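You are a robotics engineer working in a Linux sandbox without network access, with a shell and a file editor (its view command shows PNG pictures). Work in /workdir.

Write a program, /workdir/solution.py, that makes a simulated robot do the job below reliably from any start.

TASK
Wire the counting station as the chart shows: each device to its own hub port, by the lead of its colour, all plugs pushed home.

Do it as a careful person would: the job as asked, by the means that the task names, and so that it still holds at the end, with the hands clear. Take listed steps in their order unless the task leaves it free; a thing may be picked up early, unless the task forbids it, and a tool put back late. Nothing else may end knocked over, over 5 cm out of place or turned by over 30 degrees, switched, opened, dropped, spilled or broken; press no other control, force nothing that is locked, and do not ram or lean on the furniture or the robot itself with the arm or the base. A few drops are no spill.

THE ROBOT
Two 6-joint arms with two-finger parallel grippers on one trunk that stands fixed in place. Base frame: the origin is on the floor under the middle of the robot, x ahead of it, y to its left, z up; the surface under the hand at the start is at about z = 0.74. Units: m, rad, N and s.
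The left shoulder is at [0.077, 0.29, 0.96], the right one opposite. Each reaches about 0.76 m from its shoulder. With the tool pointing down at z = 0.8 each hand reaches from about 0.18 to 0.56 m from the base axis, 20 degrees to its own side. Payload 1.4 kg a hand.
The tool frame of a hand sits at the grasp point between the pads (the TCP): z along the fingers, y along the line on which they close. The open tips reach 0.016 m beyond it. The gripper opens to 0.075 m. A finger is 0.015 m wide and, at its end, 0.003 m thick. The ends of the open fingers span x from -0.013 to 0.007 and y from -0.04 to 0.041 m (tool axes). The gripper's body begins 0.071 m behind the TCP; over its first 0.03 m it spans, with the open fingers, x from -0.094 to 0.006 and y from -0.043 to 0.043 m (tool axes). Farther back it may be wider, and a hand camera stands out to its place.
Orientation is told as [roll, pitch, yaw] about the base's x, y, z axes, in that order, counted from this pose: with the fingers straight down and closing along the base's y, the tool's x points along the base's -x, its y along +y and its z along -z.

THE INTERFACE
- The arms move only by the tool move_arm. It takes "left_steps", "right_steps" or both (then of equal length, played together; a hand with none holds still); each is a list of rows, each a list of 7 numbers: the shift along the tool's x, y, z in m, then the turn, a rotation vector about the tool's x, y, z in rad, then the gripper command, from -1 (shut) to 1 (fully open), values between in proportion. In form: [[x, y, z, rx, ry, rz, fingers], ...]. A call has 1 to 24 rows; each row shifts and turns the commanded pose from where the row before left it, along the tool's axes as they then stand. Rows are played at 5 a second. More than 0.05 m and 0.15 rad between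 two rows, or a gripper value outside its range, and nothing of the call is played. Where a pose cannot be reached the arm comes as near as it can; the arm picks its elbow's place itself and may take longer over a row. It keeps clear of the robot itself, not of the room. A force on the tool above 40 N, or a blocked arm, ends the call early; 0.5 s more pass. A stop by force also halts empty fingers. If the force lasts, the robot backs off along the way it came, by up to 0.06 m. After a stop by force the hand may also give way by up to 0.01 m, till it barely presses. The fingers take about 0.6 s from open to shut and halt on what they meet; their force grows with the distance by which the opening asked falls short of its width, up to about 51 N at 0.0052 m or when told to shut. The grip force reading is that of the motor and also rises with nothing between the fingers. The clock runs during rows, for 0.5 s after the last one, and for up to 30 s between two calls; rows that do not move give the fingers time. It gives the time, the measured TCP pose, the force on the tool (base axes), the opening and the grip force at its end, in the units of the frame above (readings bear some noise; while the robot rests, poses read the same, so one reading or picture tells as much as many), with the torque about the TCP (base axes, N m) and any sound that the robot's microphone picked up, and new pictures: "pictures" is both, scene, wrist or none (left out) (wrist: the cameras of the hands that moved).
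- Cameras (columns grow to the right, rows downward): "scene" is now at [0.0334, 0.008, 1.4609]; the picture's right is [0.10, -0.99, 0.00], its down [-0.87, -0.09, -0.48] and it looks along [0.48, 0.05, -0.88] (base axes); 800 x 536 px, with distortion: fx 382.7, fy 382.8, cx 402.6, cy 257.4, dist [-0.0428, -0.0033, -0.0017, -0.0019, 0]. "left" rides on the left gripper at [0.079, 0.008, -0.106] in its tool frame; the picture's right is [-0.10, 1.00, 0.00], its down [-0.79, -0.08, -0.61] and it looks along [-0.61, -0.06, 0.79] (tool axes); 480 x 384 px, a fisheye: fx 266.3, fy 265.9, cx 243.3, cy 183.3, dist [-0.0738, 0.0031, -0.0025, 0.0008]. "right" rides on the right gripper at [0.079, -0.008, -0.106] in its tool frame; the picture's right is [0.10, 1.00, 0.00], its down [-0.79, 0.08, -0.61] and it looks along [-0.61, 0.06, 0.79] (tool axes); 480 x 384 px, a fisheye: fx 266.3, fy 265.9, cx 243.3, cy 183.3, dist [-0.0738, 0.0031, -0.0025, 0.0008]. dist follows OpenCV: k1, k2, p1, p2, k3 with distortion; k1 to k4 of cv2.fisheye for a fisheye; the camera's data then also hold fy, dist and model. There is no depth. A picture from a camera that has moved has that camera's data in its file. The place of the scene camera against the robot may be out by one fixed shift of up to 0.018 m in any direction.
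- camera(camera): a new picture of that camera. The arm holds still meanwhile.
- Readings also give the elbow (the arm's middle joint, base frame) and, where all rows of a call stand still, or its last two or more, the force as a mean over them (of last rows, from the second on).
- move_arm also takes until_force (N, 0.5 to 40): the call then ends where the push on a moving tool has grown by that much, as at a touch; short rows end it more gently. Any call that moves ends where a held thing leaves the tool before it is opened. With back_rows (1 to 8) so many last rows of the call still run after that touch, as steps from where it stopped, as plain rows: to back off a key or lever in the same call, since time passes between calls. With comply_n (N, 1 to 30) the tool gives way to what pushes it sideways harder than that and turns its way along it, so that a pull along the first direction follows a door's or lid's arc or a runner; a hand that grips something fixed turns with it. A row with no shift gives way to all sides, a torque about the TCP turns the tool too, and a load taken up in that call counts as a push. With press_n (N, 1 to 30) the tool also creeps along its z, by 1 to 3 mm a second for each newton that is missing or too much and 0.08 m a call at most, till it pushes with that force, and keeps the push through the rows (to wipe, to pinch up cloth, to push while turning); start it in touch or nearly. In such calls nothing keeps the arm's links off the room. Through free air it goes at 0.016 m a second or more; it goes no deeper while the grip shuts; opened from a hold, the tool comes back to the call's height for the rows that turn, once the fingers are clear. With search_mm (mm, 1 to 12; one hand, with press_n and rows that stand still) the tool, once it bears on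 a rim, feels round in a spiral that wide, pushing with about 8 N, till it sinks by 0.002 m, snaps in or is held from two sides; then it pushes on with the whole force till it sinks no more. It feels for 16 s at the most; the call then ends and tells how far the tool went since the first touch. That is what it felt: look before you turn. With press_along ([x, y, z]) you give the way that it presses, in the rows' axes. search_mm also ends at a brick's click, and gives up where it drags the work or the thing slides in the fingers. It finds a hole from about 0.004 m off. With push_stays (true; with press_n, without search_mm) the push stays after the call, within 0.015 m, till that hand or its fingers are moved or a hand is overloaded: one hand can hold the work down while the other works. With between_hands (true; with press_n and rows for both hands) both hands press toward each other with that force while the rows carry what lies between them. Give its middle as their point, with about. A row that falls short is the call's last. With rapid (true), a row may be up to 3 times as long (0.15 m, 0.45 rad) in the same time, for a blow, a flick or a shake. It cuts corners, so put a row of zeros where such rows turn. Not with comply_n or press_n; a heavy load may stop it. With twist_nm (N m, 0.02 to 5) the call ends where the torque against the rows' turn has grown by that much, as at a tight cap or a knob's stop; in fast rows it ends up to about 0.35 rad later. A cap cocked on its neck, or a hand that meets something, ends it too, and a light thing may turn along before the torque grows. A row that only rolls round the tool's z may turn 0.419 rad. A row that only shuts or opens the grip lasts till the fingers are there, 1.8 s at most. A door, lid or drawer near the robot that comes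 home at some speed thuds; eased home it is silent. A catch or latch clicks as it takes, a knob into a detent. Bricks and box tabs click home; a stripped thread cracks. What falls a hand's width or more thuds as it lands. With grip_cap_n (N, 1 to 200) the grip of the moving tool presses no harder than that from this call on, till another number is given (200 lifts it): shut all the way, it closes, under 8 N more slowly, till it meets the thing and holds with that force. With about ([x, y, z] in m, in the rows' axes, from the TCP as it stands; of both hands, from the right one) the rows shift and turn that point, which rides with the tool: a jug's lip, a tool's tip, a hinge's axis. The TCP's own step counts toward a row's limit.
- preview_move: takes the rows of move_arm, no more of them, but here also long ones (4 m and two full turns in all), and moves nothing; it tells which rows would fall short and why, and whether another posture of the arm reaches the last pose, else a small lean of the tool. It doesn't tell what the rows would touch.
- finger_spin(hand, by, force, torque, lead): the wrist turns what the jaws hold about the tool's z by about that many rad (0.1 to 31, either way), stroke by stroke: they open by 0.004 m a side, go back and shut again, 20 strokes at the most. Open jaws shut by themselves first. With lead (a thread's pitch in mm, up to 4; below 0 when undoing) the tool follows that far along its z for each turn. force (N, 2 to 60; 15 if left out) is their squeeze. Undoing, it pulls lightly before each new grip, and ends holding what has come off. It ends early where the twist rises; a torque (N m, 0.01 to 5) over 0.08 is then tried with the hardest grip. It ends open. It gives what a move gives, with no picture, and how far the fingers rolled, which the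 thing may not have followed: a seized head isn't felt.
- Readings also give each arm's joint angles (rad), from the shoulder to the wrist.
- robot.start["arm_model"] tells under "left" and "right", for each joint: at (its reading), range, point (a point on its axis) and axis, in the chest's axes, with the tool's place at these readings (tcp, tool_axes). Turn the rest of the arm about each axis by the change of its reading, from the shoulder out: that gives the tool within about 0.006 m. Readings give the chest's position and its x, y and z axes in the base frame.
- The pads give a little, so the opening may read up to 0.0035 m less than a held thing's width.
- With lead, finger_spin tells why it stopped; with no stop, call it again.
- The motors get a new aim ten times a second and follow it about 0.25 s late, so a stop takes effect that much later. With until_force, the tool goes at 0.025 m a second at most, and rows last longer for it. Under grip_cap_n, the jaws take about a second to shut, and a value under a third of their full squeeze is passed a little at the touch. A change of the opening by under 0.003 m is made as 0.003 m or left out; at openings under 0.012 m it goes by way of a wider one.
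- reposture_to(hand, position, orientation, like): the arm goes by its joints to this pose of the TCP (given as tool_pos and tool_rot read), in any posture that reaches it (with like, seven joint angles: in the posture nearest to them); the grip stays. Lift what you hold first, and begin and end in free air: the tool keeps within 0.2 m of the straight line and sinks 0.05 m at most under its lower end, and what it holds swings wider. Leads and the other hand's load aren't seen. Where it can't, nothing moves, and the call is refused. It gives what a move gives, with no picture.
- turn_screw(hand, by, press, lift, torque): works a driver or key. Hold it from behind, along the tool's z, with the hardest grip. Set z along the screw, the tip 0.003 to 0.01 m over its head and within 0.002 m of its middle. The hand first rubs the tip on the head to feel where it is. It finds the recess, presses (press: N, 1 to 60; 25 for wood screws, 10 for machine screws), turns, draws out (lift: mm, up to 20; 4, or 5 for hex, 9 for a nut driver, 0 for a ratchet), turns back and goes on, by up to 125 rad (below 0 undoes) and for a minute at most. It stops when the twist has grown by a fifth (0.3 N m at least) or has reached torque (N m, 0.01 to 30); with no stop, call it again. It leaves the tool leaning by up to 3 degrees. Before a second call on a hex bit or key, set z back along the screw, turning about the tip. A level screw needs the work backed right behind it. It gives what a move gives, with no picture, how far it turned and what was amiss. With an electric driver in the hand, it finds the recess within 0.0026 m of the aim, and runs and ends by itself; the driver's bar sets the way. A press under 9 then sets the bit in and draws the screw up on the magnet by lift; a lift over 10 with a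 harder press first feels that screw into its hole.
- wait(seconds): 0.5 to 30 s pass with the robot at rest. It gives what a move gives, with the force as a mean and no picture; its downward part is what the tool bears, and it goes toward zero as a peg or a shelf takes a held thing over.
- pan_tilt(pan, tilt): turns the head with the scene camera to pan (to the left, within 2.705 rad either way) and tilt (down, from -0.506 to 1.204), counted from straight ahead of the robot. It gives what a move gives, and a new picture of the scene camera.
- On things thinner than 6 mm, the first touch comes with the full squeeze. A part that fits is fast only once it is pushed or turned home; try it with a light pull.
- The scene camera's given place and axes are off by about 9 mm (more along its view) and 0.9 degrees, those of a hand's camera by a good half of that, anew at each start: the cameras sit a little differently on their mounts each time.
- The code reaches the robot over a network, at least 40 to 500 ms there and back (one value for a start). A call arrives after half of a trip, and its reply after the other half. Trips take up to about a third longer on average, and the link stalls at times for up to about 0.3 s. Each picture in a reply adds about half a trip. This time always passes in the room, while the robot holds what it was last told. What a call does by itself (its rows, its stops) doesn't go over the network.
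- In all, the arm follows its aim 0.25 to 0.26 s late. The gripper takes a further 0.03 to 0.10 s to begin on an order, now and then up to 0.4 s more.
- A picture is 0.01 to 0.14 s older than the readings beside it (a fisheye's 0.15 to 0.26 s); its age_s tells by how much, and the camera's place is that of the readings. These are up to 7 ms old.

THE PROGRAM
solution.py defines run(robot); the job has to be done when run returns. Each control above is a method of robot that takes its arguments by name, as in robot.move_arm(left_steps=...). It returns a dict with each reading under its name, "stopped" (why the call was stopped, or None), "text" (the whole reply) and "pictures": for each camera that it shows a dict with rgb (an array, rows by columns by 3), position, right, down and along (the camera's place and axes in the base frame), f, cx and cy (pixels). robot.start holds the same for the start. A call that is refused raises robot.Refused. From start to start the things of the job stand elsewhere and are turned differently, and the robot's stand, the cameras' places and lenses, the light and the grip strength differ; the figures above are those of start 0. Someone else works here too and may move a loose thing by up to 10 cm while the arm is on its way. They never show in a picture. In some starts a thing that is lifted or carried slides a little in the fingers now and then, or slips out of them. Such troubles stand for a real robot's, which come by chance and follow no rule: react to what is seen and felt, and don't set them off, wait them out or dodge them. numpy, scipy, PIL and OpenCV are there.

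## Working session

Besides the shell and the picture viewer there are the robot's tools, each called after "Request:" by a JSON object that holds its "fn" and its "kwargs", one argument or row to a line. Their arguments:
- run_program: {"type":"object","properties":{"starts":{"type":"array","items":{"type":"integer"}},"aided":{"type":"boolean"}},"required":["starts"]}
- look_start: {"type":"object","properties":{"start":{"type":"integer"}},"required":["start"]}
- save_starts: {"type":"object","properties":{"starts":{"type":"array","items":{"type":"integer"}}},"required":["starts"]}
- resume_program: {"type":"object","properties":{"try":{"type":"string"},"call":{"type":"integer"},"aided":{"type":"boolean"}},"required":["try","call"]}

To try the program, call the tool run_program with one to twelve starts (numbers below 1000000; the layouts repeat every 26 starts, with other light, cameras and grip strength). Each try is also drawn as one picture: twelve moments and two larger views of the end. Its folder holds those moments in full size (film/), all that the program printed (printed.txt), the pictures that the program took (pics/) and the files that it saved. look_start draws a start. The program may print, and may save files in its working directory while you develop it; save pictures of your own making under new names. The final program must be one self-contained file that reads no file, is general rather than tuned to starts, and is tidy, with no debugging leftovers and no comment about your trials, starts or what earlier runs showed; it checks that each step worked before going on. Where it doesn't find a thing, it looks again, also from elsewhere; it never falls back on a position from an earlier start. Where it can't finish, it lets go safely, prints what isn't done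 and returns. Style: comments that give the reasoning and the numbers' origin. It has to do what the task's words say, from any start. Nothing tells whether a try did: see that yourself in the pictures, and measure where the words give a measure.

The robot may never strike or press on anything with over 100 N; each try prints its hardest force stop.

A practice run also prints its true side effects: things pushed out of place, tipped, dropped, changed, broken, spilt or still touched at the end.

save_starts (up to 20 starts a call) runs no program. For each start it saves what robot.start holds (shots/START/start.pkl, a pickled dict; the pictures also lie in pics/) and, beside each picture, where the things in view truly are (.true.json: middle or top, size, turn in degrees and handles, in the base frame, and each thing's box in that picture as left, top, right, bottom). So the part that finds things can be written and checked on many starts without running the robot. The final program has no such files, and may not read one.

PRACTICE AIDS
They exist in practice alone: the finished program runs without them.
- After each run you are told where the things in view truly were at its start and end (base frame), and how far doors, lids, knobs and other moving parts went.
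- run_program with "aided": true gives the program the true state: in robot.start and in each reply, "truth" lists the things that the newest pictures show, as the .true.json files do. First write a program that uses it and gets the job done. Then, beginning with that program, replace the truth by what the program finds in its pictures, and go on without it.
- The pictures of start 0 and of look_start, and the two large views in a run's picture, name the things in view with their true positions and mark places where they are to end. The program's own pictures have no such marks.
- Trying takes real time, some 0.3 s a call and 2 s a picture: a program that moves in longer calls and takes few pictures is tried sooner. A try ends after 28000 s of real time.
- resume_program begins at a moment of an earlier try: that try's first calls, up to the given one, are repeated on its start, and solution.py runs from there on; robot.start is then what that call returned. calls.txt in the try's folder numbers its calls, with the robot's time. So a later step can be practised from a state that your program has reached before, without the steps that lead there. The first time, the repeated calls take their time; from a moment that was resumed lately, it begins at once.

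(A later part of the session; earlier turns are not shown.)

View /workdir/tmp/a.png

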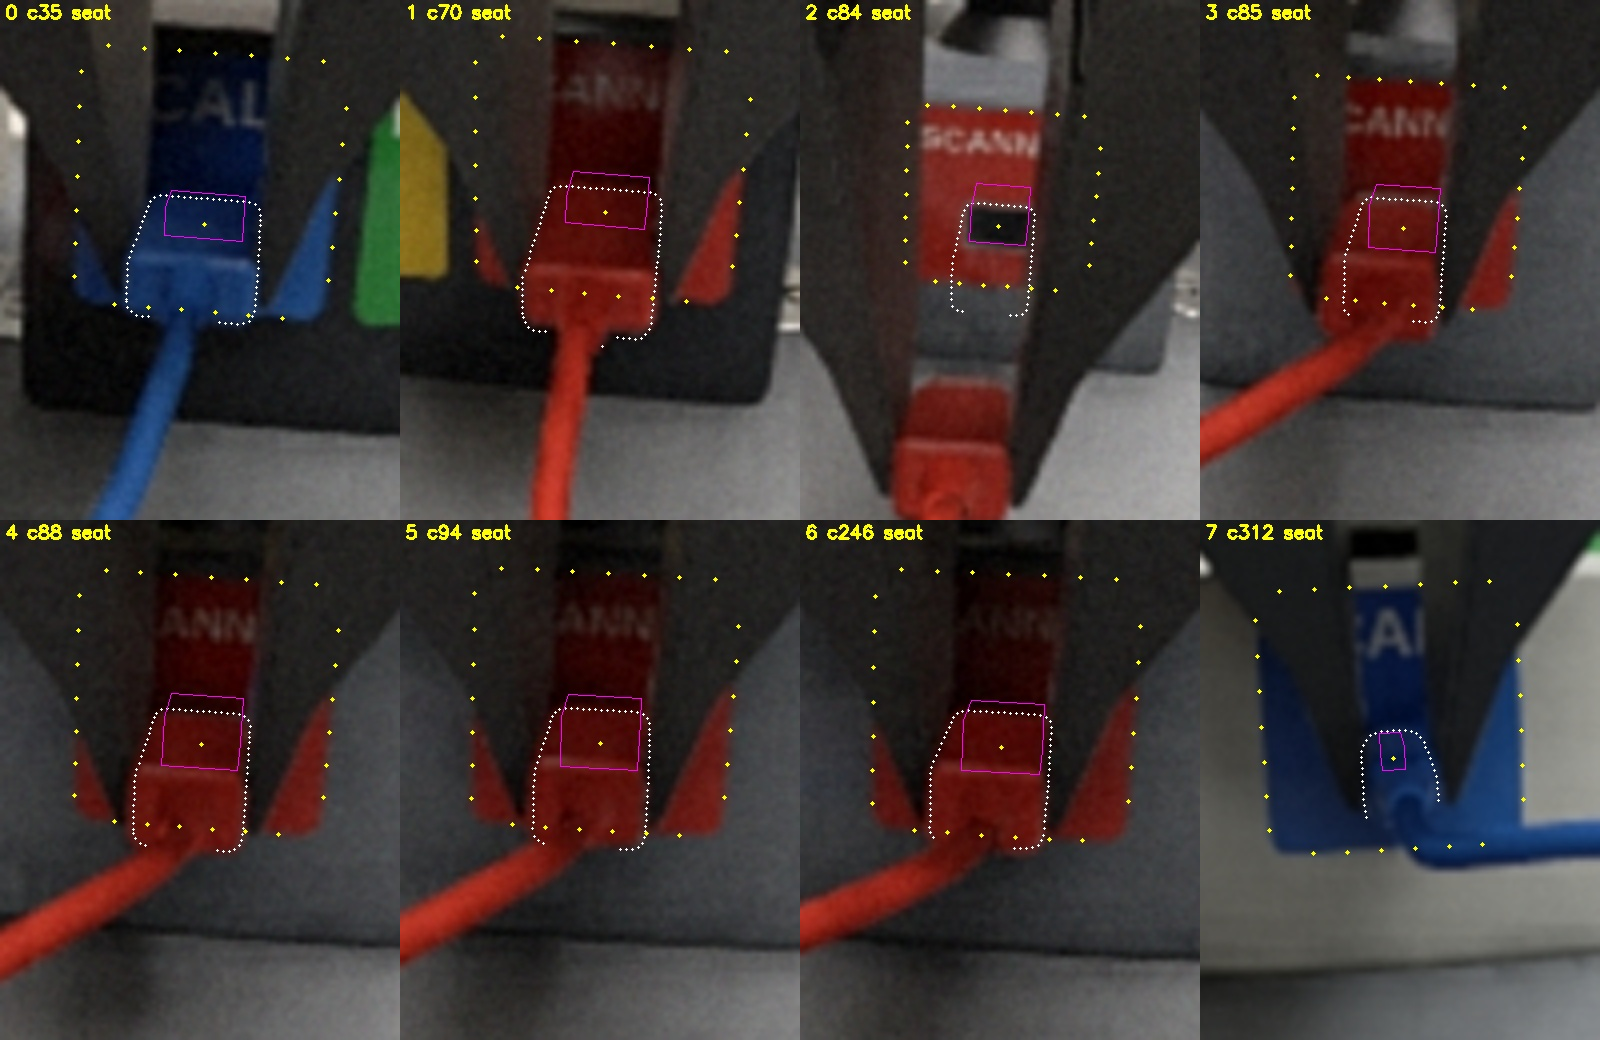

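```bash
cd /workdir; ls; wc -l dev/*.py; cat dev/p1_base.py
```

```text
dev
dev_v1
pics
runs
shots
solution.py
start0
tmp
    99 dev/harness.py
    74 dev/lib0.py
   312 dev/p1_base.py
   357 dev/p2_arm.py
   229 dev/p3_plug.py
   193 dev/p4_hold.py
   282 dev/p5_job.py
  1373 dev/sol.py
  2919 total
from itertools import product

import cv2
import numpy as np
from scipy.ndimage import map_coordinates
from scipy.spatial import cKDTree
from scipy.spatial.transform import Rotation

# ---------------------------------------------------------------------------
# The station. Its frame lies on the table under the middle of the hub's front:
# x runs into the devices, y to the left, z up. The devices are bolted down with
# their fronts in one plane. Sizes are measured from rectified hand pictures.
# ---------------------------------------------------------------------------
TABLE_Z = 0.74
LABEL_SIZE = (0.0397, 0.0408)   # each port sits in a label of its lead's colour
LABEL_DEPTH = 0.0005    # a label's thickness; from above, its upper edge is seen at the back
LABEL_Z = 0.040         # height of a label's middle
PORT_Z = 0.034          # height of a port's middle
PORTS = [               # name, y, the plug that it takes
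    ("feeder", 0.3172, "barrel"), ("scale", 0.1806, "jack"),
    ("hub", 0.066, "flat"), ("hub", 0.022, "flat"),
    ("hub", -0.022, "flat"), ("hub", -0.066, "flat"),
    ("scanner", -0.1651, "square"), ("printer", -0.2904, "slim")]
DEVICES = np.array([    # boxes as x from, x to, y from, y to, height
    (0, 0.10, 0.270, 0.364, 0.066), (-0.003, 0.105, 0.262, 0.372, 0.118),       # feeder and its bowl
    (0, 0.11, 0.125, 0.236, 0.075), (0, 0.07, -0.090, 0.090, 0.066),            # scale, hub
    (0, 0.07, -0.204, -0.126, 0.066), (0.012, 0.068, -0.190, -0.140, 0.142),    # scanner and its head
    (0, 0.11, -0.341, -0.240, 0.066), (0.030, 0.11, -0.340, -0.240, 0.105)])    # printer and its roll
COLOURS = {             # hue from, hue to, least saturation (about half of a plug's own; the table has under 0.1)
    "red": (-28, 20, 0.36), "yellow": (33, 72, 0.40), "green": (88, 168, 0.27), "blue": (192, 255, 0.33)}


class Trouble(Exception):
    """A step did not work; the caller may try it afresh."""


# ---------------------------------------------------------------------------
# Poses: 4 x 4 matrices. A twist is a shift followed by a rotation vector.
# ---------------------------------------------------------------------------
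def turn(vector):
    return cv2.Rodrigues(np.asarray(vector, float))[0]


def rotvec(matrix):
    return Rotation.from_matrix(matrix).as_rotvec()


def pose(rotation=np.eye(3), place=(0, 0, 0)):
    out = np.eye(4)
    out[:3, :3], out[:3, 3] = rotation, place
    return out


def shift(x, y, z):
    return pose(place=(x, y, z))


def inverse(frame):
    return pose(frame[:3, :3].T, -frame[:3, :3].T @ frame[:3, 3])


def apply(frame, points):
    return np.asarray(points, float) @ frame[:3, :3].T + frame[:3, 3]


def twist_pose(twist):
    return pose(turn(twist[3:]), twist[:3])


def pose_twist(frame):
    return np.r_[frame[:3, 3], rotvec(frame[:3, :3])]


def euler(roll, pitch, yaw):
    return turn([0, 0, yaw]) @ turn([0, pitch, 0]) @ turn([roll, 0, 0])


def hand_axes(roll, pitch, yaw):
    return euler(roll, pitch, yaw) @ np.diag([-1.0, 1.0, -1.0])


def hand_angles(frame):
    return Rotation.from_matrix(frame[:3, :3] @ np.diag([-1.0, 1.0, -1.0])).as_euler("xyz")


def raised(frame, height):
    """The pose moved straight up to that height, unless it is higher already."""
    return shift(0, 0, max(0, height - frame[2, 3])) @ frame


def heading(frame):
    return np.arctan2(frame[1, 0], frame[0, 0])


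def tilt(frame):
    """How far a frame's x points down."""
    return -np.arcsin(np.clip(frame[2, 0], -1, 1))


def wrap(angle):
    return (angle + np.pi) % (2 * np.pi) - np.pi


def unit(vectors):
    return vectors / (np.linalg.norm(vectors, axis=-1, keepdims=True) + 1e-12)


# ---------------------------------------------------------------------------
# Pictures
# ---------------------------------------------------------------------------
def sample(image, pixels):
    """Bilinear values of a one-channel image; 0 outside of it."""
    return map_coordinates(image, [pixels[..., 1], pixels[..., 0]], order=1)


class View:
    """One picture with its lens, its colour masks and its camera's pose."""

    def __init__(self, picture):
        self.lens = picture
        axes = np.array([picture["right"], picture["down"], picture["along"]]).T
        self.told = pose(Rotation.from_matrix(axes).as_matrix(), picture["position"])
        self.pose = self.told
        rgb = picture["rgb"].astype(np.float32)
        # Most of what is in view is grey, which gives the camera's colour cast.
        top, low = rgb.max(2), rgb.min(2)
        grey = rgb[(top > 60) & (top < 240) & (top - low < 0.3 * top)]
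        if len(grey):
            rgb /= np.median(grey / grey.mean(1, keepdims=True), axis=0)
        self.rgb = rgb
        smooth = cv2.GaussianBlur(rgb, (0, 0), 0.6)
        hue, saturation, self.value = cv2.split(cv2.cvtColor(smooth / 255, cv2.COLOR_RGB2HSV))
        saturation *= saturation * self.value > 0.075       # the grain of dark things is no colour
        self.tints = {colour: saturation / least * ((hue - a) % 360 < b - a)
                      for colour, (a, b, least) in COLOURS.items()}
        self.masks = {colour: (tint > 1).astype(np.float32) for colour, tint in self.tints.items()}

    def pixels(self, points):
        """Where points given in the camera's own frame appear."""
        lens, (x, y, z) = self.lens, np.moveaxis(np.asarray(points, float), -1, 0)
        d = lens["dist"]
        if lens["model"] == "fisheye":
            radius = np.hypot(x, y) + 1e-12
            angle = np.arctan2(radius, z)
            scale = angle * np.polyval([d[3], d[2], d[1], d[0], 1], np.minimum(angle, 1.6) ** 2) / radius
            u, v = x * scale, y * scale
        else:
            x, y = x / z, y / z
            r2 = np.minimum(x * x + y * y, 2.5)
            scale = np.polyval([d[4], d[1], d[0], 1], r2)
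            u = x * scale + 2 * d[2] * x * y + d[3] * (r2 + 2 * x * x)
            v = y * scale + d[2] * (r2 + 2 * y * y) + 2 * d[3] * x * y
        return np.stack([lens["f"] * u + lens["cx"], lens["fy"] * v + lens["cy"]], -1)

    def project(self, points):
        return self.pixels(apply(inverse(self.pose), points))

    def rays(self, pixels):
        lens = self.lens
        matrix = np.array([[lens["f"], 0, lens["cx"]], [0, lens["fy"], lens["cy"]], [0, 0, 1]])
        undo = cv2.fisheye.undistortPoints if lens["model"] == "fisheye" else cv2.undistortPoints
        flat = undo(np.asarray(pixels, float).reshape(-1, 1, 2), matrix, np.array(lens["dist"], float))
        return np.c_[flat[:, 0], np.ones(len(flat))] @ self.pose[:3, :3].T

    def on_level(self, pixels, height):
        """The points at that height which these pixels show."""
        rays = self.rays(pixels)
        return self.pose[:3, 3] + rays * (height - self.pose[2, 3]) / rays[:, 2:]

    def sees(self, pixels, margin=3):
        rows, columns = self.value.shape
        return np.all((pixels > margin) & (pixels < [columns - 1 - margin, rows - 1 - margin]), axis=-1)

    def edges(self, colour, pixels, normals, reach):
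        """How far along each normal the colour ends, to a part of a pixel; NaN for no edge."""
        # Sheen pales a plug and its glow tints the table, so a fall of the tint is sought, not a level.
        steps = np.arange(-reach - 2, reach + 2.01, 0.5)
        tint = np.minimum(sample(self.tints[colour], pixels[:, None] + steps[:, None] * normals[:, None]), 1.6)
        fall = tint[:, :-4] - tint[:, 4:]
        worth = np.where((tint[:, 4:] < 1) & (fall > 0.4), fall, 0) / (1 + (steps[2:-2] / (reach + 1)) ** 2)
        coarse = steps[2:-2][worth.argmax(1)]
        # The edge lies where the colour is half way from the inner to the outer one.
        fine = coarse[:, None] + np.arange(-2.25, 2.3, 0.25)
        line = pixels[:, None] + fine[..., None] * normals[:, None]
        colours = np.stack([sample(self.rgb[..., c], line) for c in range(3)], -1)
        contrast = colours[:, 0] - colours[:, -1]
        power = (contrast ** 2).sum(1)
        share = ((colours - colours[:, -1:]) * contrast[:, None]).sum(2) / (power[:, None] + 1e-6)
        found = fine[:, 0] + 0.25 * (np.clip(share, 0, 1).sum(1) - 0.5)
        good = (worth.max(1) > 0) & (power > 20 ** 2) & self.sees(line[:, 0]) & self.sees(line[:, -1])
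        return np.where(good, found, np.nan)


def slopes(function, steps):
    """Numerical Jacobian of a function of a vector at zero, and its value there."""
    value = function(np.zeros(len(steps)))
    return np.stack([(function(row) - value) / h for row, h in zip(np.diag(steps), steps)], -1), value


TWIST_STEPS = np.array([1e-5] * 3 + [1e-4] * 3)


# ---------------------------------------------------------------------------
# The labels, as marks that tell where a camera truly is
# ---------------------------------------------------------------------------
class Station:
    def __init__(self, frame, colours):
        self.frame = frame          # in the robot's base frame, as the head camera has it
        self.colours = colours      # of the labels, in the order of PORTS
        along = np.linspace(-0.4, 0.4, 13)
        rim = [(t, s / 2, 0, s) for s in (1, -1) for t in along] + [(s / 2, t, s, 0) for s in (1, -1) for t in along]
        rim = np.array(rim)
        self.rims = [np.c_[(rim[:, 1] + 0.5) * LABEL_DEPTH, [y, LABEL_Z] + rim[:, :2] * LABEL_SIZE]
                     for _, y, _ in PORTS]
        self.outward = np.c_[0 * rim[:, 0], rim[:, 2:]]

    def align(self, view):
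        """Swing the camera until the labels fall on their colours; good to a few pixels."""
        masks = {colour: cv2.GaussianBlur(mask, (0, 0), 2) for colour, mask in view.masks.items()}
        rims = np.array(self.rims)[:, ::3]
        points = apply(inverse(view.pose), np.stack([rims - 0.006 * self.outward[::3],
                                                     rims + 0.006 * self.outward[::3]], 1))
        best = np.zeros(3)
        for spacing, count in ((0.03, (6, 6, 2)), (0.01, (3, 3, 5))):
            grid = np.stack(np.meshgrid(*[np.arange(-n, n + 1) for n in count]), -1).reshape(-1, 3)
            swings = best + grid * spacing
            pixels = view.pixels(np.einsum("lspi,nij->lsnpj", points, Rotation.from_rotvec(swings).as_matrix()))
            score = sum(sample(masks[colour], at[0]).sum(1) - 0.5 * sample(masks[colour], at[1]).sum(1)
                        for colour, at in zip(self.colours, pixels))
            best = swings[score.argmax()]
        view.pose = view.pose @ pose(turn(best))

    def locate(self, view, doubt, hidden=None):
        """Fit view.pose to the labels' edges, given the covariance of its present value.

        Returns what the picture alone says about the pose (information matrix and
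        gradient), and the number of edge points that agree.
        """
        expected, prior = view.pose, np.linalg.inv(doubt)
        spread = view.lens["f"] * np.sqrt(np.trace(doubt[:3, :3]) / 0.18 ** 2 + np.trace(doubt[3:, 3:]))
        if spread > 14:
            self.align(view)
        for reach in ((9, 6, 3, 2) if spread > 4 else (5, 3, 2)):
            points, targets, normals = [np.zeros((0, 3))], [np.zeros((0, 2))], [np.zeros((0, 2))]
            for colour, rim in zip(self.colours, self.rims):
                pixels = view.project(rim)
                if np.ptp(pixels, axis=0).min() < 7 or not view.sees(pixels).any():
                    continue
                tangent = unit(view.project(rim + 1e-3 * np.cross(self.outward, [1, 0, 0])) - pixels)
                normal = tangent[:, ::-1] * [1, -1]
                normal *= np.sign(((pixels - pixels.mean(0)) * normal).sum(1))[:, None]
                found = view.edges(colour, pixels, normal, reach)
                good = np.isfinite(found)
                if hidden is not None:
                    good &= sample(hidden, pixels) < 0.5
                points.append(rim[good])
                targets.append((pixels + found[:, None] * normal)[good])
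                normals.append(normal[good])
            points, targets, normals = map(np.concatenate, (points, targets, normals))
            if len(points) < 20:
                view.pose = expected
                return np.zeros((6, 6)), np.zeros(6), 0
            for _ in range(3):
                jacobian, miss = slopes(lambda twist: (
                    (view.pixels(apply(inverse(view.pose @ twist_pose(twist)), points)) - targets) * normals).sum(1),
                    TWIST_STEPS)
                # Neighbouring edge points err together, so each counts as good to 0.6 px only.
                weight = 1 / (1 + (miss / (0.25 * reach)) ** 2) / 0.6 ** 2
                information, gradient = jacobian.T @ (weight[:, None] * jacobian), jacobian.T @ (weight * miss)
                step = -np.linalg.solve(information + prior,
                                        gradient + prior @ pose_twist(inverse(expected) @ view.pose))
                view.pose = view.pose @ twist_pose(step)
        return information, gradient + information @ step, int((np.abs(miss) < 0.8).sum())


def find_station(view):
    """The station in a head picture: the row of label-sized patches with the ports' spacing."""
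    patches = []
    for colour, mask in view.masks.items():
        solid = cv2.morphologyEx(cv2.morphologyEx(mask, cv2.MORPH_CLOSE, np.ones((3, 3))),
                                 cv2.MORPH_OPEN, np.ones((4, 4)))
        for outline in cv2.findContours(solid.astype(np.uint8), cv2.RETR_EXTERNAL, cv2.CHAIN_APPROX_NONE)[0]:
            points = view.on_level(outline[:, 0], TABLE_Z + LABEL_Z)[:, :2]
            if 0.025 < np.ptp(points[:, 1]) < 0.06 and np.ptp(points[:, 0]) < 0.06:
                patches.append((colour, (points.min(0) + points.max(0)) / 2))
    places = np.array([place for _, place in patches]).reshape(-1, 2)
    offsets = np.array([y for _, y, _ in PORTS])
    best = (np.inf, None, None)
    for place in places:
        for offset in offsets:
            for yaw in np.arange(-0.4, 0.41, 0.02):
                left = np.array([-np.sin(yaw), np.cos(yaw)])
                gaps = np.linalg.norm((place + np.outer(offsets - offset, left))[:, None] - places, axis=2)
                cost = np.minimum(gaps.min(1), 0.02).sum()
                if cost < best[0]:
                    best = (cost, pose(euler(0, 0, yaw), [*(place - offset * left), TABLE_Z]), gaps)
    _, frame, gaps = best
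    if frame is None or (gaps.min(1) < 0.016).sum() < 6:
        return None
    # A label's colour is the one that fills most of it, even if a lead runs across.
    view.pose = inverse(frame) @ view.told
    spots = np.stack(np.meshgrid([0], *[np.linspace(-0.012, 0.012, 7)] * 2), -1).reshape(-1, 3)
    colours = [max(COLOURS, key=lambda c: sample(view.masks[c], view.project(spots + [0, y, LABEL_Z])).sum())
               for y in offsets]
    if not sorted(colours[2:6]) == sorted(colours[:2] + colours[6:]) == sorted(COLOURS):
        return None
    station = Station(frame, colours)
    station.locate(view, HEAD_DOUBT)
    return station


HEAD_DOUBT = np.diag([0.01] * 3 + [0.012] * 3) ** 2    # the head camera's told pose: about 1 cm and 0.7 degrees
```

```bash
cd /workdir; cat dev/p2_arm.py
```

```text
# ---------------------------------------------------------------------------
# An arm. Its readings are degrees off, mostly by a fixed error in each joint, by
# sag and by play. Every hand picture that shows labels refines a model of these
# errors, so that poses can be given and read in the station's frame.
# ---------------------------------------------------------------------------
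JOINTS = [0, 1, 3, 4, 5, 6]     # the readings list seven; the third is a dummy
OPEN_WIDTH = 0.075
PLAY = 0.0025                   # half the play in the base joint, rad
OFFSETS, SAG, LAG, MOUNT, STAND = slice(0, 6), slice(6, 12), 12, slice(13, 19), slice(19, 25)
USUAL_ERRORS = np.r_[np.zeros(6), 0, 0.009, 0.002, 0.03, 0.06, 0, PLAY, np.zeros(12)]
ERROR_SPREAD = np.r_[0.015, 0.015, 0.015, 0.05, 0.05, 0.07,         # joint zeros, rad
                     1e-6, 0.01, 0.01, 0.06, 0.06, 0.06,            # sag, rad for each m of lever
                     0.001,                                         # play
                     [0.004] * 3, [0.006] * 3,                      # hand camera on its mount
                     0.015, 0.015, 0.003, 0.004, 0.003, 0.015]      # robot against the station
STIFFNESS = np.array([80, 80, 80, 10, 10, 10])      # N m for each rad that a joint trails its command
JOINT_SCATTER = np.array([0.001, 0.0007, 0.001, 0.002, 0.002, 0.002])   # what the model leaves, rad
FINGERTIPS = np.array([[0.005, 0.039, 0.016], [0.005, -0.039, 0.016]])  # the open fingers' ends, as the camera sees them


SAFE_Z = 0.15                   # with the tool this high, the whole hand clears every device


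def finger_outline(opening):
    """Corners of one finger in the tool's frame, from the hand's pictures and the robot's data."""
    return np.array([(0.005, 0.002, 0.016), (0.012, 0.006, -0.022), (0.008, 0.024, -0.058),
                     (-0.018, 0.003, -0.001), (-0.088, 0.012, -0.06)]) + [0, opening / 2, 0]


def hand_shape(opening):
    """Spheres (x, y, z, radius) in the tool's frame that outline the hand."""
    tip, knee, heel, nose, brow = finger_outline(opening)
    front, back = (-0.094, 0.046, -0.071), (0.008, 0.05, -0.071)
    lines = [(tip, knee), (knee, heel), (tip, nose), (nose, brow), (nose, heel), (brow, heel),
             (front, back), (front, (-0.094, 0, -0.071)), (back, (0.008, 0.05, -0.1))]
    points = np.concatenate([np.linspace(a, b, 8) for a, b in lines])
    points = np.r_[points, points * [1, -1, 1]]
    return np.r_[np.c_[points, np.zeros(len(points))], [CAMERA_BALL, (-0.04, 0, -0.15, 0.05)]]


CAMERA_BALL = (0.079, 0, -0.106, 0.026)


def box_gaps(points, boxes):
    """Each point's distance from the nearest of these boxes, which stand on the table."""
    x, y, z = (points[:, axis, None] for axis in range(3))
    outside = [np.maximum(boxes[:, 0] - x, x - boxes[:, 1]), np.maximum(boxes[:, 2] - y, y - boxes[:, 3]), z - boxes[:, 4]]
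    return np.linalg.norm(np.maximum(outside, 0), axis=0).min(1)


def twists_at(frame, axes, points):
    """Columns: how the frame moves, in its own axes, for a turn about each of these lines."""
    back = frame[:3, :3].T
    return np.vstack([back @ np.cross(axes, frame[:3, 3] - points).T, back @ axes.T])


class Arm:
    def __init__(self, robot, side):
        self.robot, self.side = robot, side
        self.sign = 1 if side == "left" else -1
        model, start = robot.start["arm_model"][side], robot.start
        chest = pose(np.array(start["chest axes"], float).T, start["chest position"])
        self.home = np.array(model["at"])[JOINTS]
        self.limits = np.array(model["range"])[JOINTS]
        self.points = apply(chest, np.array(model["point"])[JOINTS])
        self.axes = unit(np.array(model["axis"])[JOINTS] @ chest[:3, :3].T)
        self.tool = chest @ pose(Rotation.from_matrix(np.array(model["tool_axes"]).T).as_matrix(), model["tcp"])
        self.errors = USUAL_ERRORS.copy()
        self.covariance = np.diag(ERROR_SPREAD ** 2)
        self.sightings, self.tip_sightings = [], ([], [])
        self.station = None
        self.base = shift(0, 0, -TABLE_Z)   # the base frame in the station's, once that is found
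        self.local = np.eye(4)      # what the last picture showed beyond the model
        self.joints, self.slack = self.home, 0.0
        self.sounds = []
        self.note(start)
        self.command = self.read
        self.opening = self.width

    # -- kinematics ---------------------------------------------------------
    def chain(self, joints):
        """The tool's pose in the base frame, and the joints' axes and points."""
        frame, axes, points = np.eye(4), [], []
        for axis, point, angle in zip(self.axes, self.points, joints - self.home):
            axes.append(frame[:3, :3] @ axis)
            points.append(apply(frame, point))
            rotation = turn(axis * angle)
            frame = frame @ pose(rotation, point - rotation @ point)
        return frame @ self.tool, np.array(axes), np.array(points)

    def true_chain(self, joints, slack):
        """As chain, with the errors and in the station's frame; also each joint's lever for sag."""
        tool, axes, points = self.chain(joints)
        down, hand = [0, 0, -1], apply(tool, [-0.035, 0, -0.11])
        levers = (axes * np.cross(hand - points, down)).sum(1)
        levers[:3] += (axes[:3] * np.cross(points[3] - points[:3], down)).sum(1)
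        true = joints + self.errors[OFFSETS] + self.errors[SAG] * levers
        true[0] -= self.errors[LAG] * slack
        stand = twist_pose(self.errors[STAND]) @ self.base
        true_tool, axes, points = self.chain(true)
        return stand @ true_tool, axes @ stand[:3, :3].T, apply(stand, points), levers, tool

    def solve(self, goal, joints=None, margin=0.03):
        """Joint readings at which the tool truly is at the goal; None if it is out of reach."""
        joints = self.joints if joints is None else joints
        goal = inverse(self.local) @ goal
        for _ in range(40):
            tool, axes, points, _, _ = self.true_chain(joints, self.slack)
            miss = pose_twist(inverse(tool) @ goal)
            if np.abs(miss).max() < 5e-5:
                return joints
            jacobian = twists_at(tool, axes, points)
            step = np.linalg.solve(jacobian.T @ jacobian + 1e-5 * np.eye(6), jacobian.T @ miss)
            moved = np.clip(joints + step * min(1, 0.5 / np.abs(step).max()),
                            self.limits[:, 0] + margin, self.limits[:, 1] - margin)
            if np.abs(moved - joints).max() < 1e-5:
                break
            joints = moved
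        return None

    def reaches(self, *goals, margin=0.08):
        joints = self.home
        for goal in goals:
            # A quick test first: the last joint turns the hand by 2.06 rad from the arm's bearing at most.
            x, y, _ = goal[:3, 3] - apply(self.base, self.points[0])
            if np.hypot(x, y) > 0.68 or abs(hand_angles(goal)[2] - np.arctan2(y, x)) > 2.25:
                return False
            joints = self.solve(goal, joints, margin)
            if joints is None:
                return False
        return True

    def clearance(self, tool, opening, boxes):
        """The hand's least distance from the boxes, the table (but for the fingers) and the robot's own stand."""
        shape = hand_shape(opening)
        points, radii = apply(tool, shape[:, :3]), shape[:, 3]
        # The stand's plate begins 0.16 m ahead of the base's origin and is 0.83 m high; the arm keeps off it.
        x, y, z = apply(inverse(self.base), points).T
        stand = np.maximum(np.maximum(x - 0.165, z - 0.835), np.abs(y) - 0.43) - radii
        table = (points[:, 2] - radii)[shape[:, 2] < -0.03]
        return min((box_gaps(points, boxes) - radii).min(), stand.min(), table.min() - 0.004)

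    # -- readings -----------------------------------------------------------
    def note(self, reply):
        side = self.side
        joints = np.array(reply[side + "_joint angles"])[JOINTS]
        self.slack = np.clip(self.slack + (joints[0] - self.joints[0]) / PLAY, -1, 1)
        self.joints = joints
        self.read = pose(hand_axes(*reply[side + "_tool_rot"]), reply[side + "_tool_pos"])
        self.width = reply[side + "_width"]
        if reply.get("heard"):
            self.sounds.append(str(reply["heard"]))

    @property
    def pose(self):
        true, _, _, _, told = self.true_chain(self.joints, self.slack)
        return self.local @ true @ inverse(told) @ self.read

    def camera_model(self, joints, slack, told_camera):
        """The camera's modelled pose, its Jacobian in the errors, and the scatter around it."""
        true, axes, points, levers, told = self.true_chain(joints, slack)
        camera = true @ inverse(told) @ told_camera @ twist_pose(self.errors[MOUNT])
        by_joint = twists_at(camera, axes, points)
        jacobian = np.c_[by_joint, by_joint * levers, -slack * by_joint[:, 0], np.eye(6),
                         np.vstack([camera[:3, :3].T, np.zeros((3, 3))]),
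                         twists_at(camera, np.eye(3), np.zeros((3, 3)))]
        scatter = (by_joint * JOINT_SCATTER ** 2) @ by_joint.T + np.diag([2e-4] * 3 + [5e-4] * 3) ** 2
        return camera, jacobian, scatter

    def look(self, reply=None, hidden=None):
        """A hand picture, located against the labels. The model learns from it."""
        if reply is None or self.side not in reply["pictures"]:
            reply = self.robot.camera(camera=self.side)
        view = View(reply["pictures"][self.side])
        state = (self.joints, self.slack, view.told)
        self.told_mount = inverse(self.read) @ view.told
        view.pose, jacobian, scatter = self.camera_model(*state)
        doubt = jacobian @ self.covariance @ jacobian.T + scatter
        information, gradient, view.marks = self.station.locate(view, doubt, hidden and hidden(view))
        if view.marks >= 25:
            keep = np.eye(6) - information @ np.linalg.inv(information + np.linalg.inv(scatter))
            self.sightings.append((state, view.pose, keep @ information, keep @ gradient))
            self.calibrate()
            self.local = view.pose @ inverse(self.camera_model(*state)[0])
        else:
            view.pose = self.local @ self.camera_model(*state)[0]
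        return view

    def finger_mask(self, view):
        """The pixels of a hand picture that the fingers cover."""
        canvas = np.zeros(view.value.shape, np.float32)
        for side in (1, -1):
            paint(canvas, view.pixels(apply(inverse(self.mount), finger_outline(self.width) * [1, side, 1])))
        return canvas

    @property
    def mount(self):
        """The camera in the tool's frame."""
        return self.told_mount @ twist_pose(self.errors[MOUNT])

    def note_fingertips(self, view):
        """Find the open fingers' ends against the table: they tie the camera to the tool."""
        grid = np.stack(np.meshgrid(*[np.arange(-30, 30, 0.25)] * 2), -1)
        for tip, sightings in zip(FINGERTIPS, self.tip_sightings):
            expected, behind = view.pixels(apply(inverse(self.mount), [tip, tip - [0, 0, 0.01]]))
            if not -0.24 < view.on_level(expected, 0)[0, 0] < -0.03:
                continue
            ahead = unit(expected - behind)
            pixels = expected + grid[..., :1] * ahead + grid[..., 1:] * ahead[::-1] * [1, -1]
            value = sample(view.value, pixels)
            dark, bright = np.percentile(value, 2), np.median(value[:, -40:])
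            _, parts = cv2.connectedComponents((value < 0.55 * dark + 0.45 * bright).astype(np.uint8))
            finger = parts == np.bincount(parts[:, 0], minlength=2)[1:].argmax() + 1
            widths = finger.sum(0)
            end = int((widths > 4).sum())
            # A finger is a narrow wedge; anything else is dark background that merged with it.
            if bright > 1.7 * dark and 50 < end < 225 and 12 < widths[end - 16] < 44 > widths[end - 48] / 1.7:
                sightings.append(pixels[int(round(np.nonzero(finger[:, end - 16:end])[0].mean())), end])
        self.eye = view
        self.calibrate()

    def fingertip_pixels(self):
        """The ends' places in the picture, once two sightings of each agree."""
        places = []
        for sightings in map(np.array, self.tip_sightings):
            agreeing = [sightings[np.linalg.norm(sightings - one, axis=1) < 1.5] for one in sightings]
            if max(map(len, agreeing), default=0) < 2:
                return None
            places.append(max(agreeing, key=len).mean(0))
        return np.array(places)

    def calibrate(self):
        """Least squares of the arm's errors over all pictures so far."""
        tips = self.fingertip_pixels()
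        for _ in range(3 if len(self.sightings) < 8 else 1):
            information = np.diag(ERROR_SPREAD ** -2.0)
            gradient = information @ (self.errors - USUAL_ERRORS)
            for state, seen, weight, slope in self.sightings:
                camera, jacobian, _ = self.camera_model(*state)
                miss = pose_twist(inverse(seen) @ camera)
                trust = 1 / (1 + miss @ weight @ miss / 30)     # pictures in contact or amiss count less
                information += trust * jacobian.T @ weight @ jacobian
                gradient += trust * jacobian.T @ (weight @ miss + slope)
            if tips is not None:
                jacobian, miss = slopes(lambda twist: (self.eye.pixels(
                    apply(inverse(self.mount @ twist_pose(twist)), FINGERTIPS)) - tips).ravel() / 0.5, TWIST_STEPS)
                information[MOUNT, MOUNT] += jacobian.T @ jacobian
                gradient[MOUNT] += jacobian.T @ miss
            self.covariance = np.linalg.inv(information)
            self.errors = self.errors - self.covariance @ gradient

    # -- motion -------------------------------------------------------------
    def play(self, rows, picture=False, may_stop=False):
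        """Send rows of (shift, turn) at the present opening, and follow the commanded pose."""
        grip = float(np.clip(2 * self.opening / OPEN_WIDTH - 1, -1, 1))
        for first in range(0, len(rows), 24):
            part, last = rows[first:first + 24], first + 24 >= len(rows)
            reply = self.robot.move_arm(**{self.side + "_steps": [[*map(float, row), grip] for row in part]},
                                        pictures="wrist" if picture and last else "none")
            self.note(reply)
            for row in part:
                self.command = self.command @ twist_pose(np.asarray(row, float))
            # After a stop the robot goes on from where it is.
            why = reply["stopped"] or ("out of reach" in reply["text"] and "out of reach")
            if why:
                self.command = self.read
                if not may_stop:
                    raise Trouble(f"the {self.side} arm stopped ({why})")
                break
        return reply

    def rows_to(self, commands, speeds):
        """Rows through these commanded poses, in m/s (one for all, or one each); a repeated pose is a pause."""
        rows, now = [], self.command
        for goal, speed in zip(commands, np.broadcast_to(speeds, len(commands))):
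            travel, swing = goal[:3, 3] - now[:3, 3], rotvec(now[:3, :3].T @ goal[:3, :3])
            count = int(max(np.linalg.norm(travel) / min(speed / 5, 0.048),
                            np.linalg.norm(swing) / min(speed * 0.9, 0.14)) + 1)
            for _ in range(count):
                rows.append(np.r_[now[:3, :3].T @ travel, swing] / count)
                now = now @ twist_pose(rows[-1])
        return rows

    def shifted(self, step):
        """The present command moved by a shift in the station's frame."""
        return inverse(self.base) @ step @ self.base @ self.command

    def joints_for(self, goal, near=None):
        for joints in (near, self.home):
            joints = self.solve(goal, joints)
            if joints is not None:
                return joints
        raise Trouble(f"the {self.side} hand cannot reach {goal[:3, 3].round(3)}")

    def command_for(self, goal, push=None):
        """The pose to command; push is a force and its point in the tool, for which the joints are wound up."""
        joints = self.joints_for(goal)
        if push is not None:
            tool, axes, points, _, _ = self.true_chain(joints, self.slack)
            joints = joints + np.cross(axes, apply(tool, push[1]) - points) @ push[0] / STIFFNESS
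        return self.chain(joints)[0]

    def move(self, *goals, speed=0.2, rest=0, picture=False):
        """Go through true poses; speed in m/s. The yaw never passes 180 degrees, which no wrist can."""
        commands, now, joints = [], self.pose, self.joints
        for goal in goals:
            a, b = (np.r_[frame[:3, 3], hand_angles(frame)] for frame in (now, goal))
            count = int(max(np.linalg.norm((b - a)[:3]) / min(speed / 5, 0.048),
                            np.linalg.norm((b - a)[3:]) / min(speed * 0.9, 0.14)) * 1.1 + 1)
            way = [joints]
            for point in np.linspace(a, b, count + 1)[1:]:
                way.append(self.solve(pose(hand_axes(*point[3:]), point[:3]), way[-1]))
                if way[-1] is None:     # the straight way leaves the reach; the way by the joints never does
                    way = np.linspace(joints, self.joints_for(goal, joints), count + 1)
                    break
            commands += [self.chain(step)[0] for step in way[1:]]
            now, joints = goal, way[-1]
        return self.play(self.rows_to(commands, speed) + [np.zeros(6)] * (rest + picture), picture)

    def travel(self, goal, height=SAFE_Z, **options):
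        """Straight up, across at that height, and straight down to the goal."""
        self.local = np.eye(4)
        return self.move(self.highest(self.pose, height), self.highest(goal, height), goal, **options)

    def highest(self, frame, height):
        """The pose raised as near to that height as the arm can."""
        for z in np.arange(height, frame[2, 3], -0.02):
            if self.reaches(raised(frame, z), margin=0.04):
                return raised(frame, z)
        return frame

    def grip(self, opening, rest=1, **options):
        self.opening = opening
        return self.play([np.zeros(6)] * rest, **options)

    def settle(self, goal, tolerance=0.0006, tries=5):
        """Friction leaves the tool millimetres off: add what is missing to the command."""
        for _ in range(tries):
            miss = pose_twist(inverse(self.pose) @ goal)
            if np.linalg.norm(miss[:3]) < tolerance and np.linalg.norm(miss[3:]) < 0.02:
                return True
            self.play(self.rows_to([self.command @ twist_pose(0.8 * miss)], 0.05))
        return False

    def park(self):
        """Up and out to the side, clear of the head camera's view and of the other arm."""
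        place, angles = [0.22, 0.47 * self.sign, TABLE_Z + 0.25], [0, -0.3, 0]
        aside = pose(hand_axes(*angles), place)
        if np.linalg.norm(self.read[:3, 3] - place) < 0.03:
            return
        self.local = np.eye(4)
        self.move(self.highest(self.pose, SAFE_Z), self.base @ aside, speed=0.24)
        # This makes the commanded pose exactly known again, whatever stops there were.
        self.note(self.robot.reposture_to(hand=self.side, position=place, orientation=angles))
        self.command = aside
```

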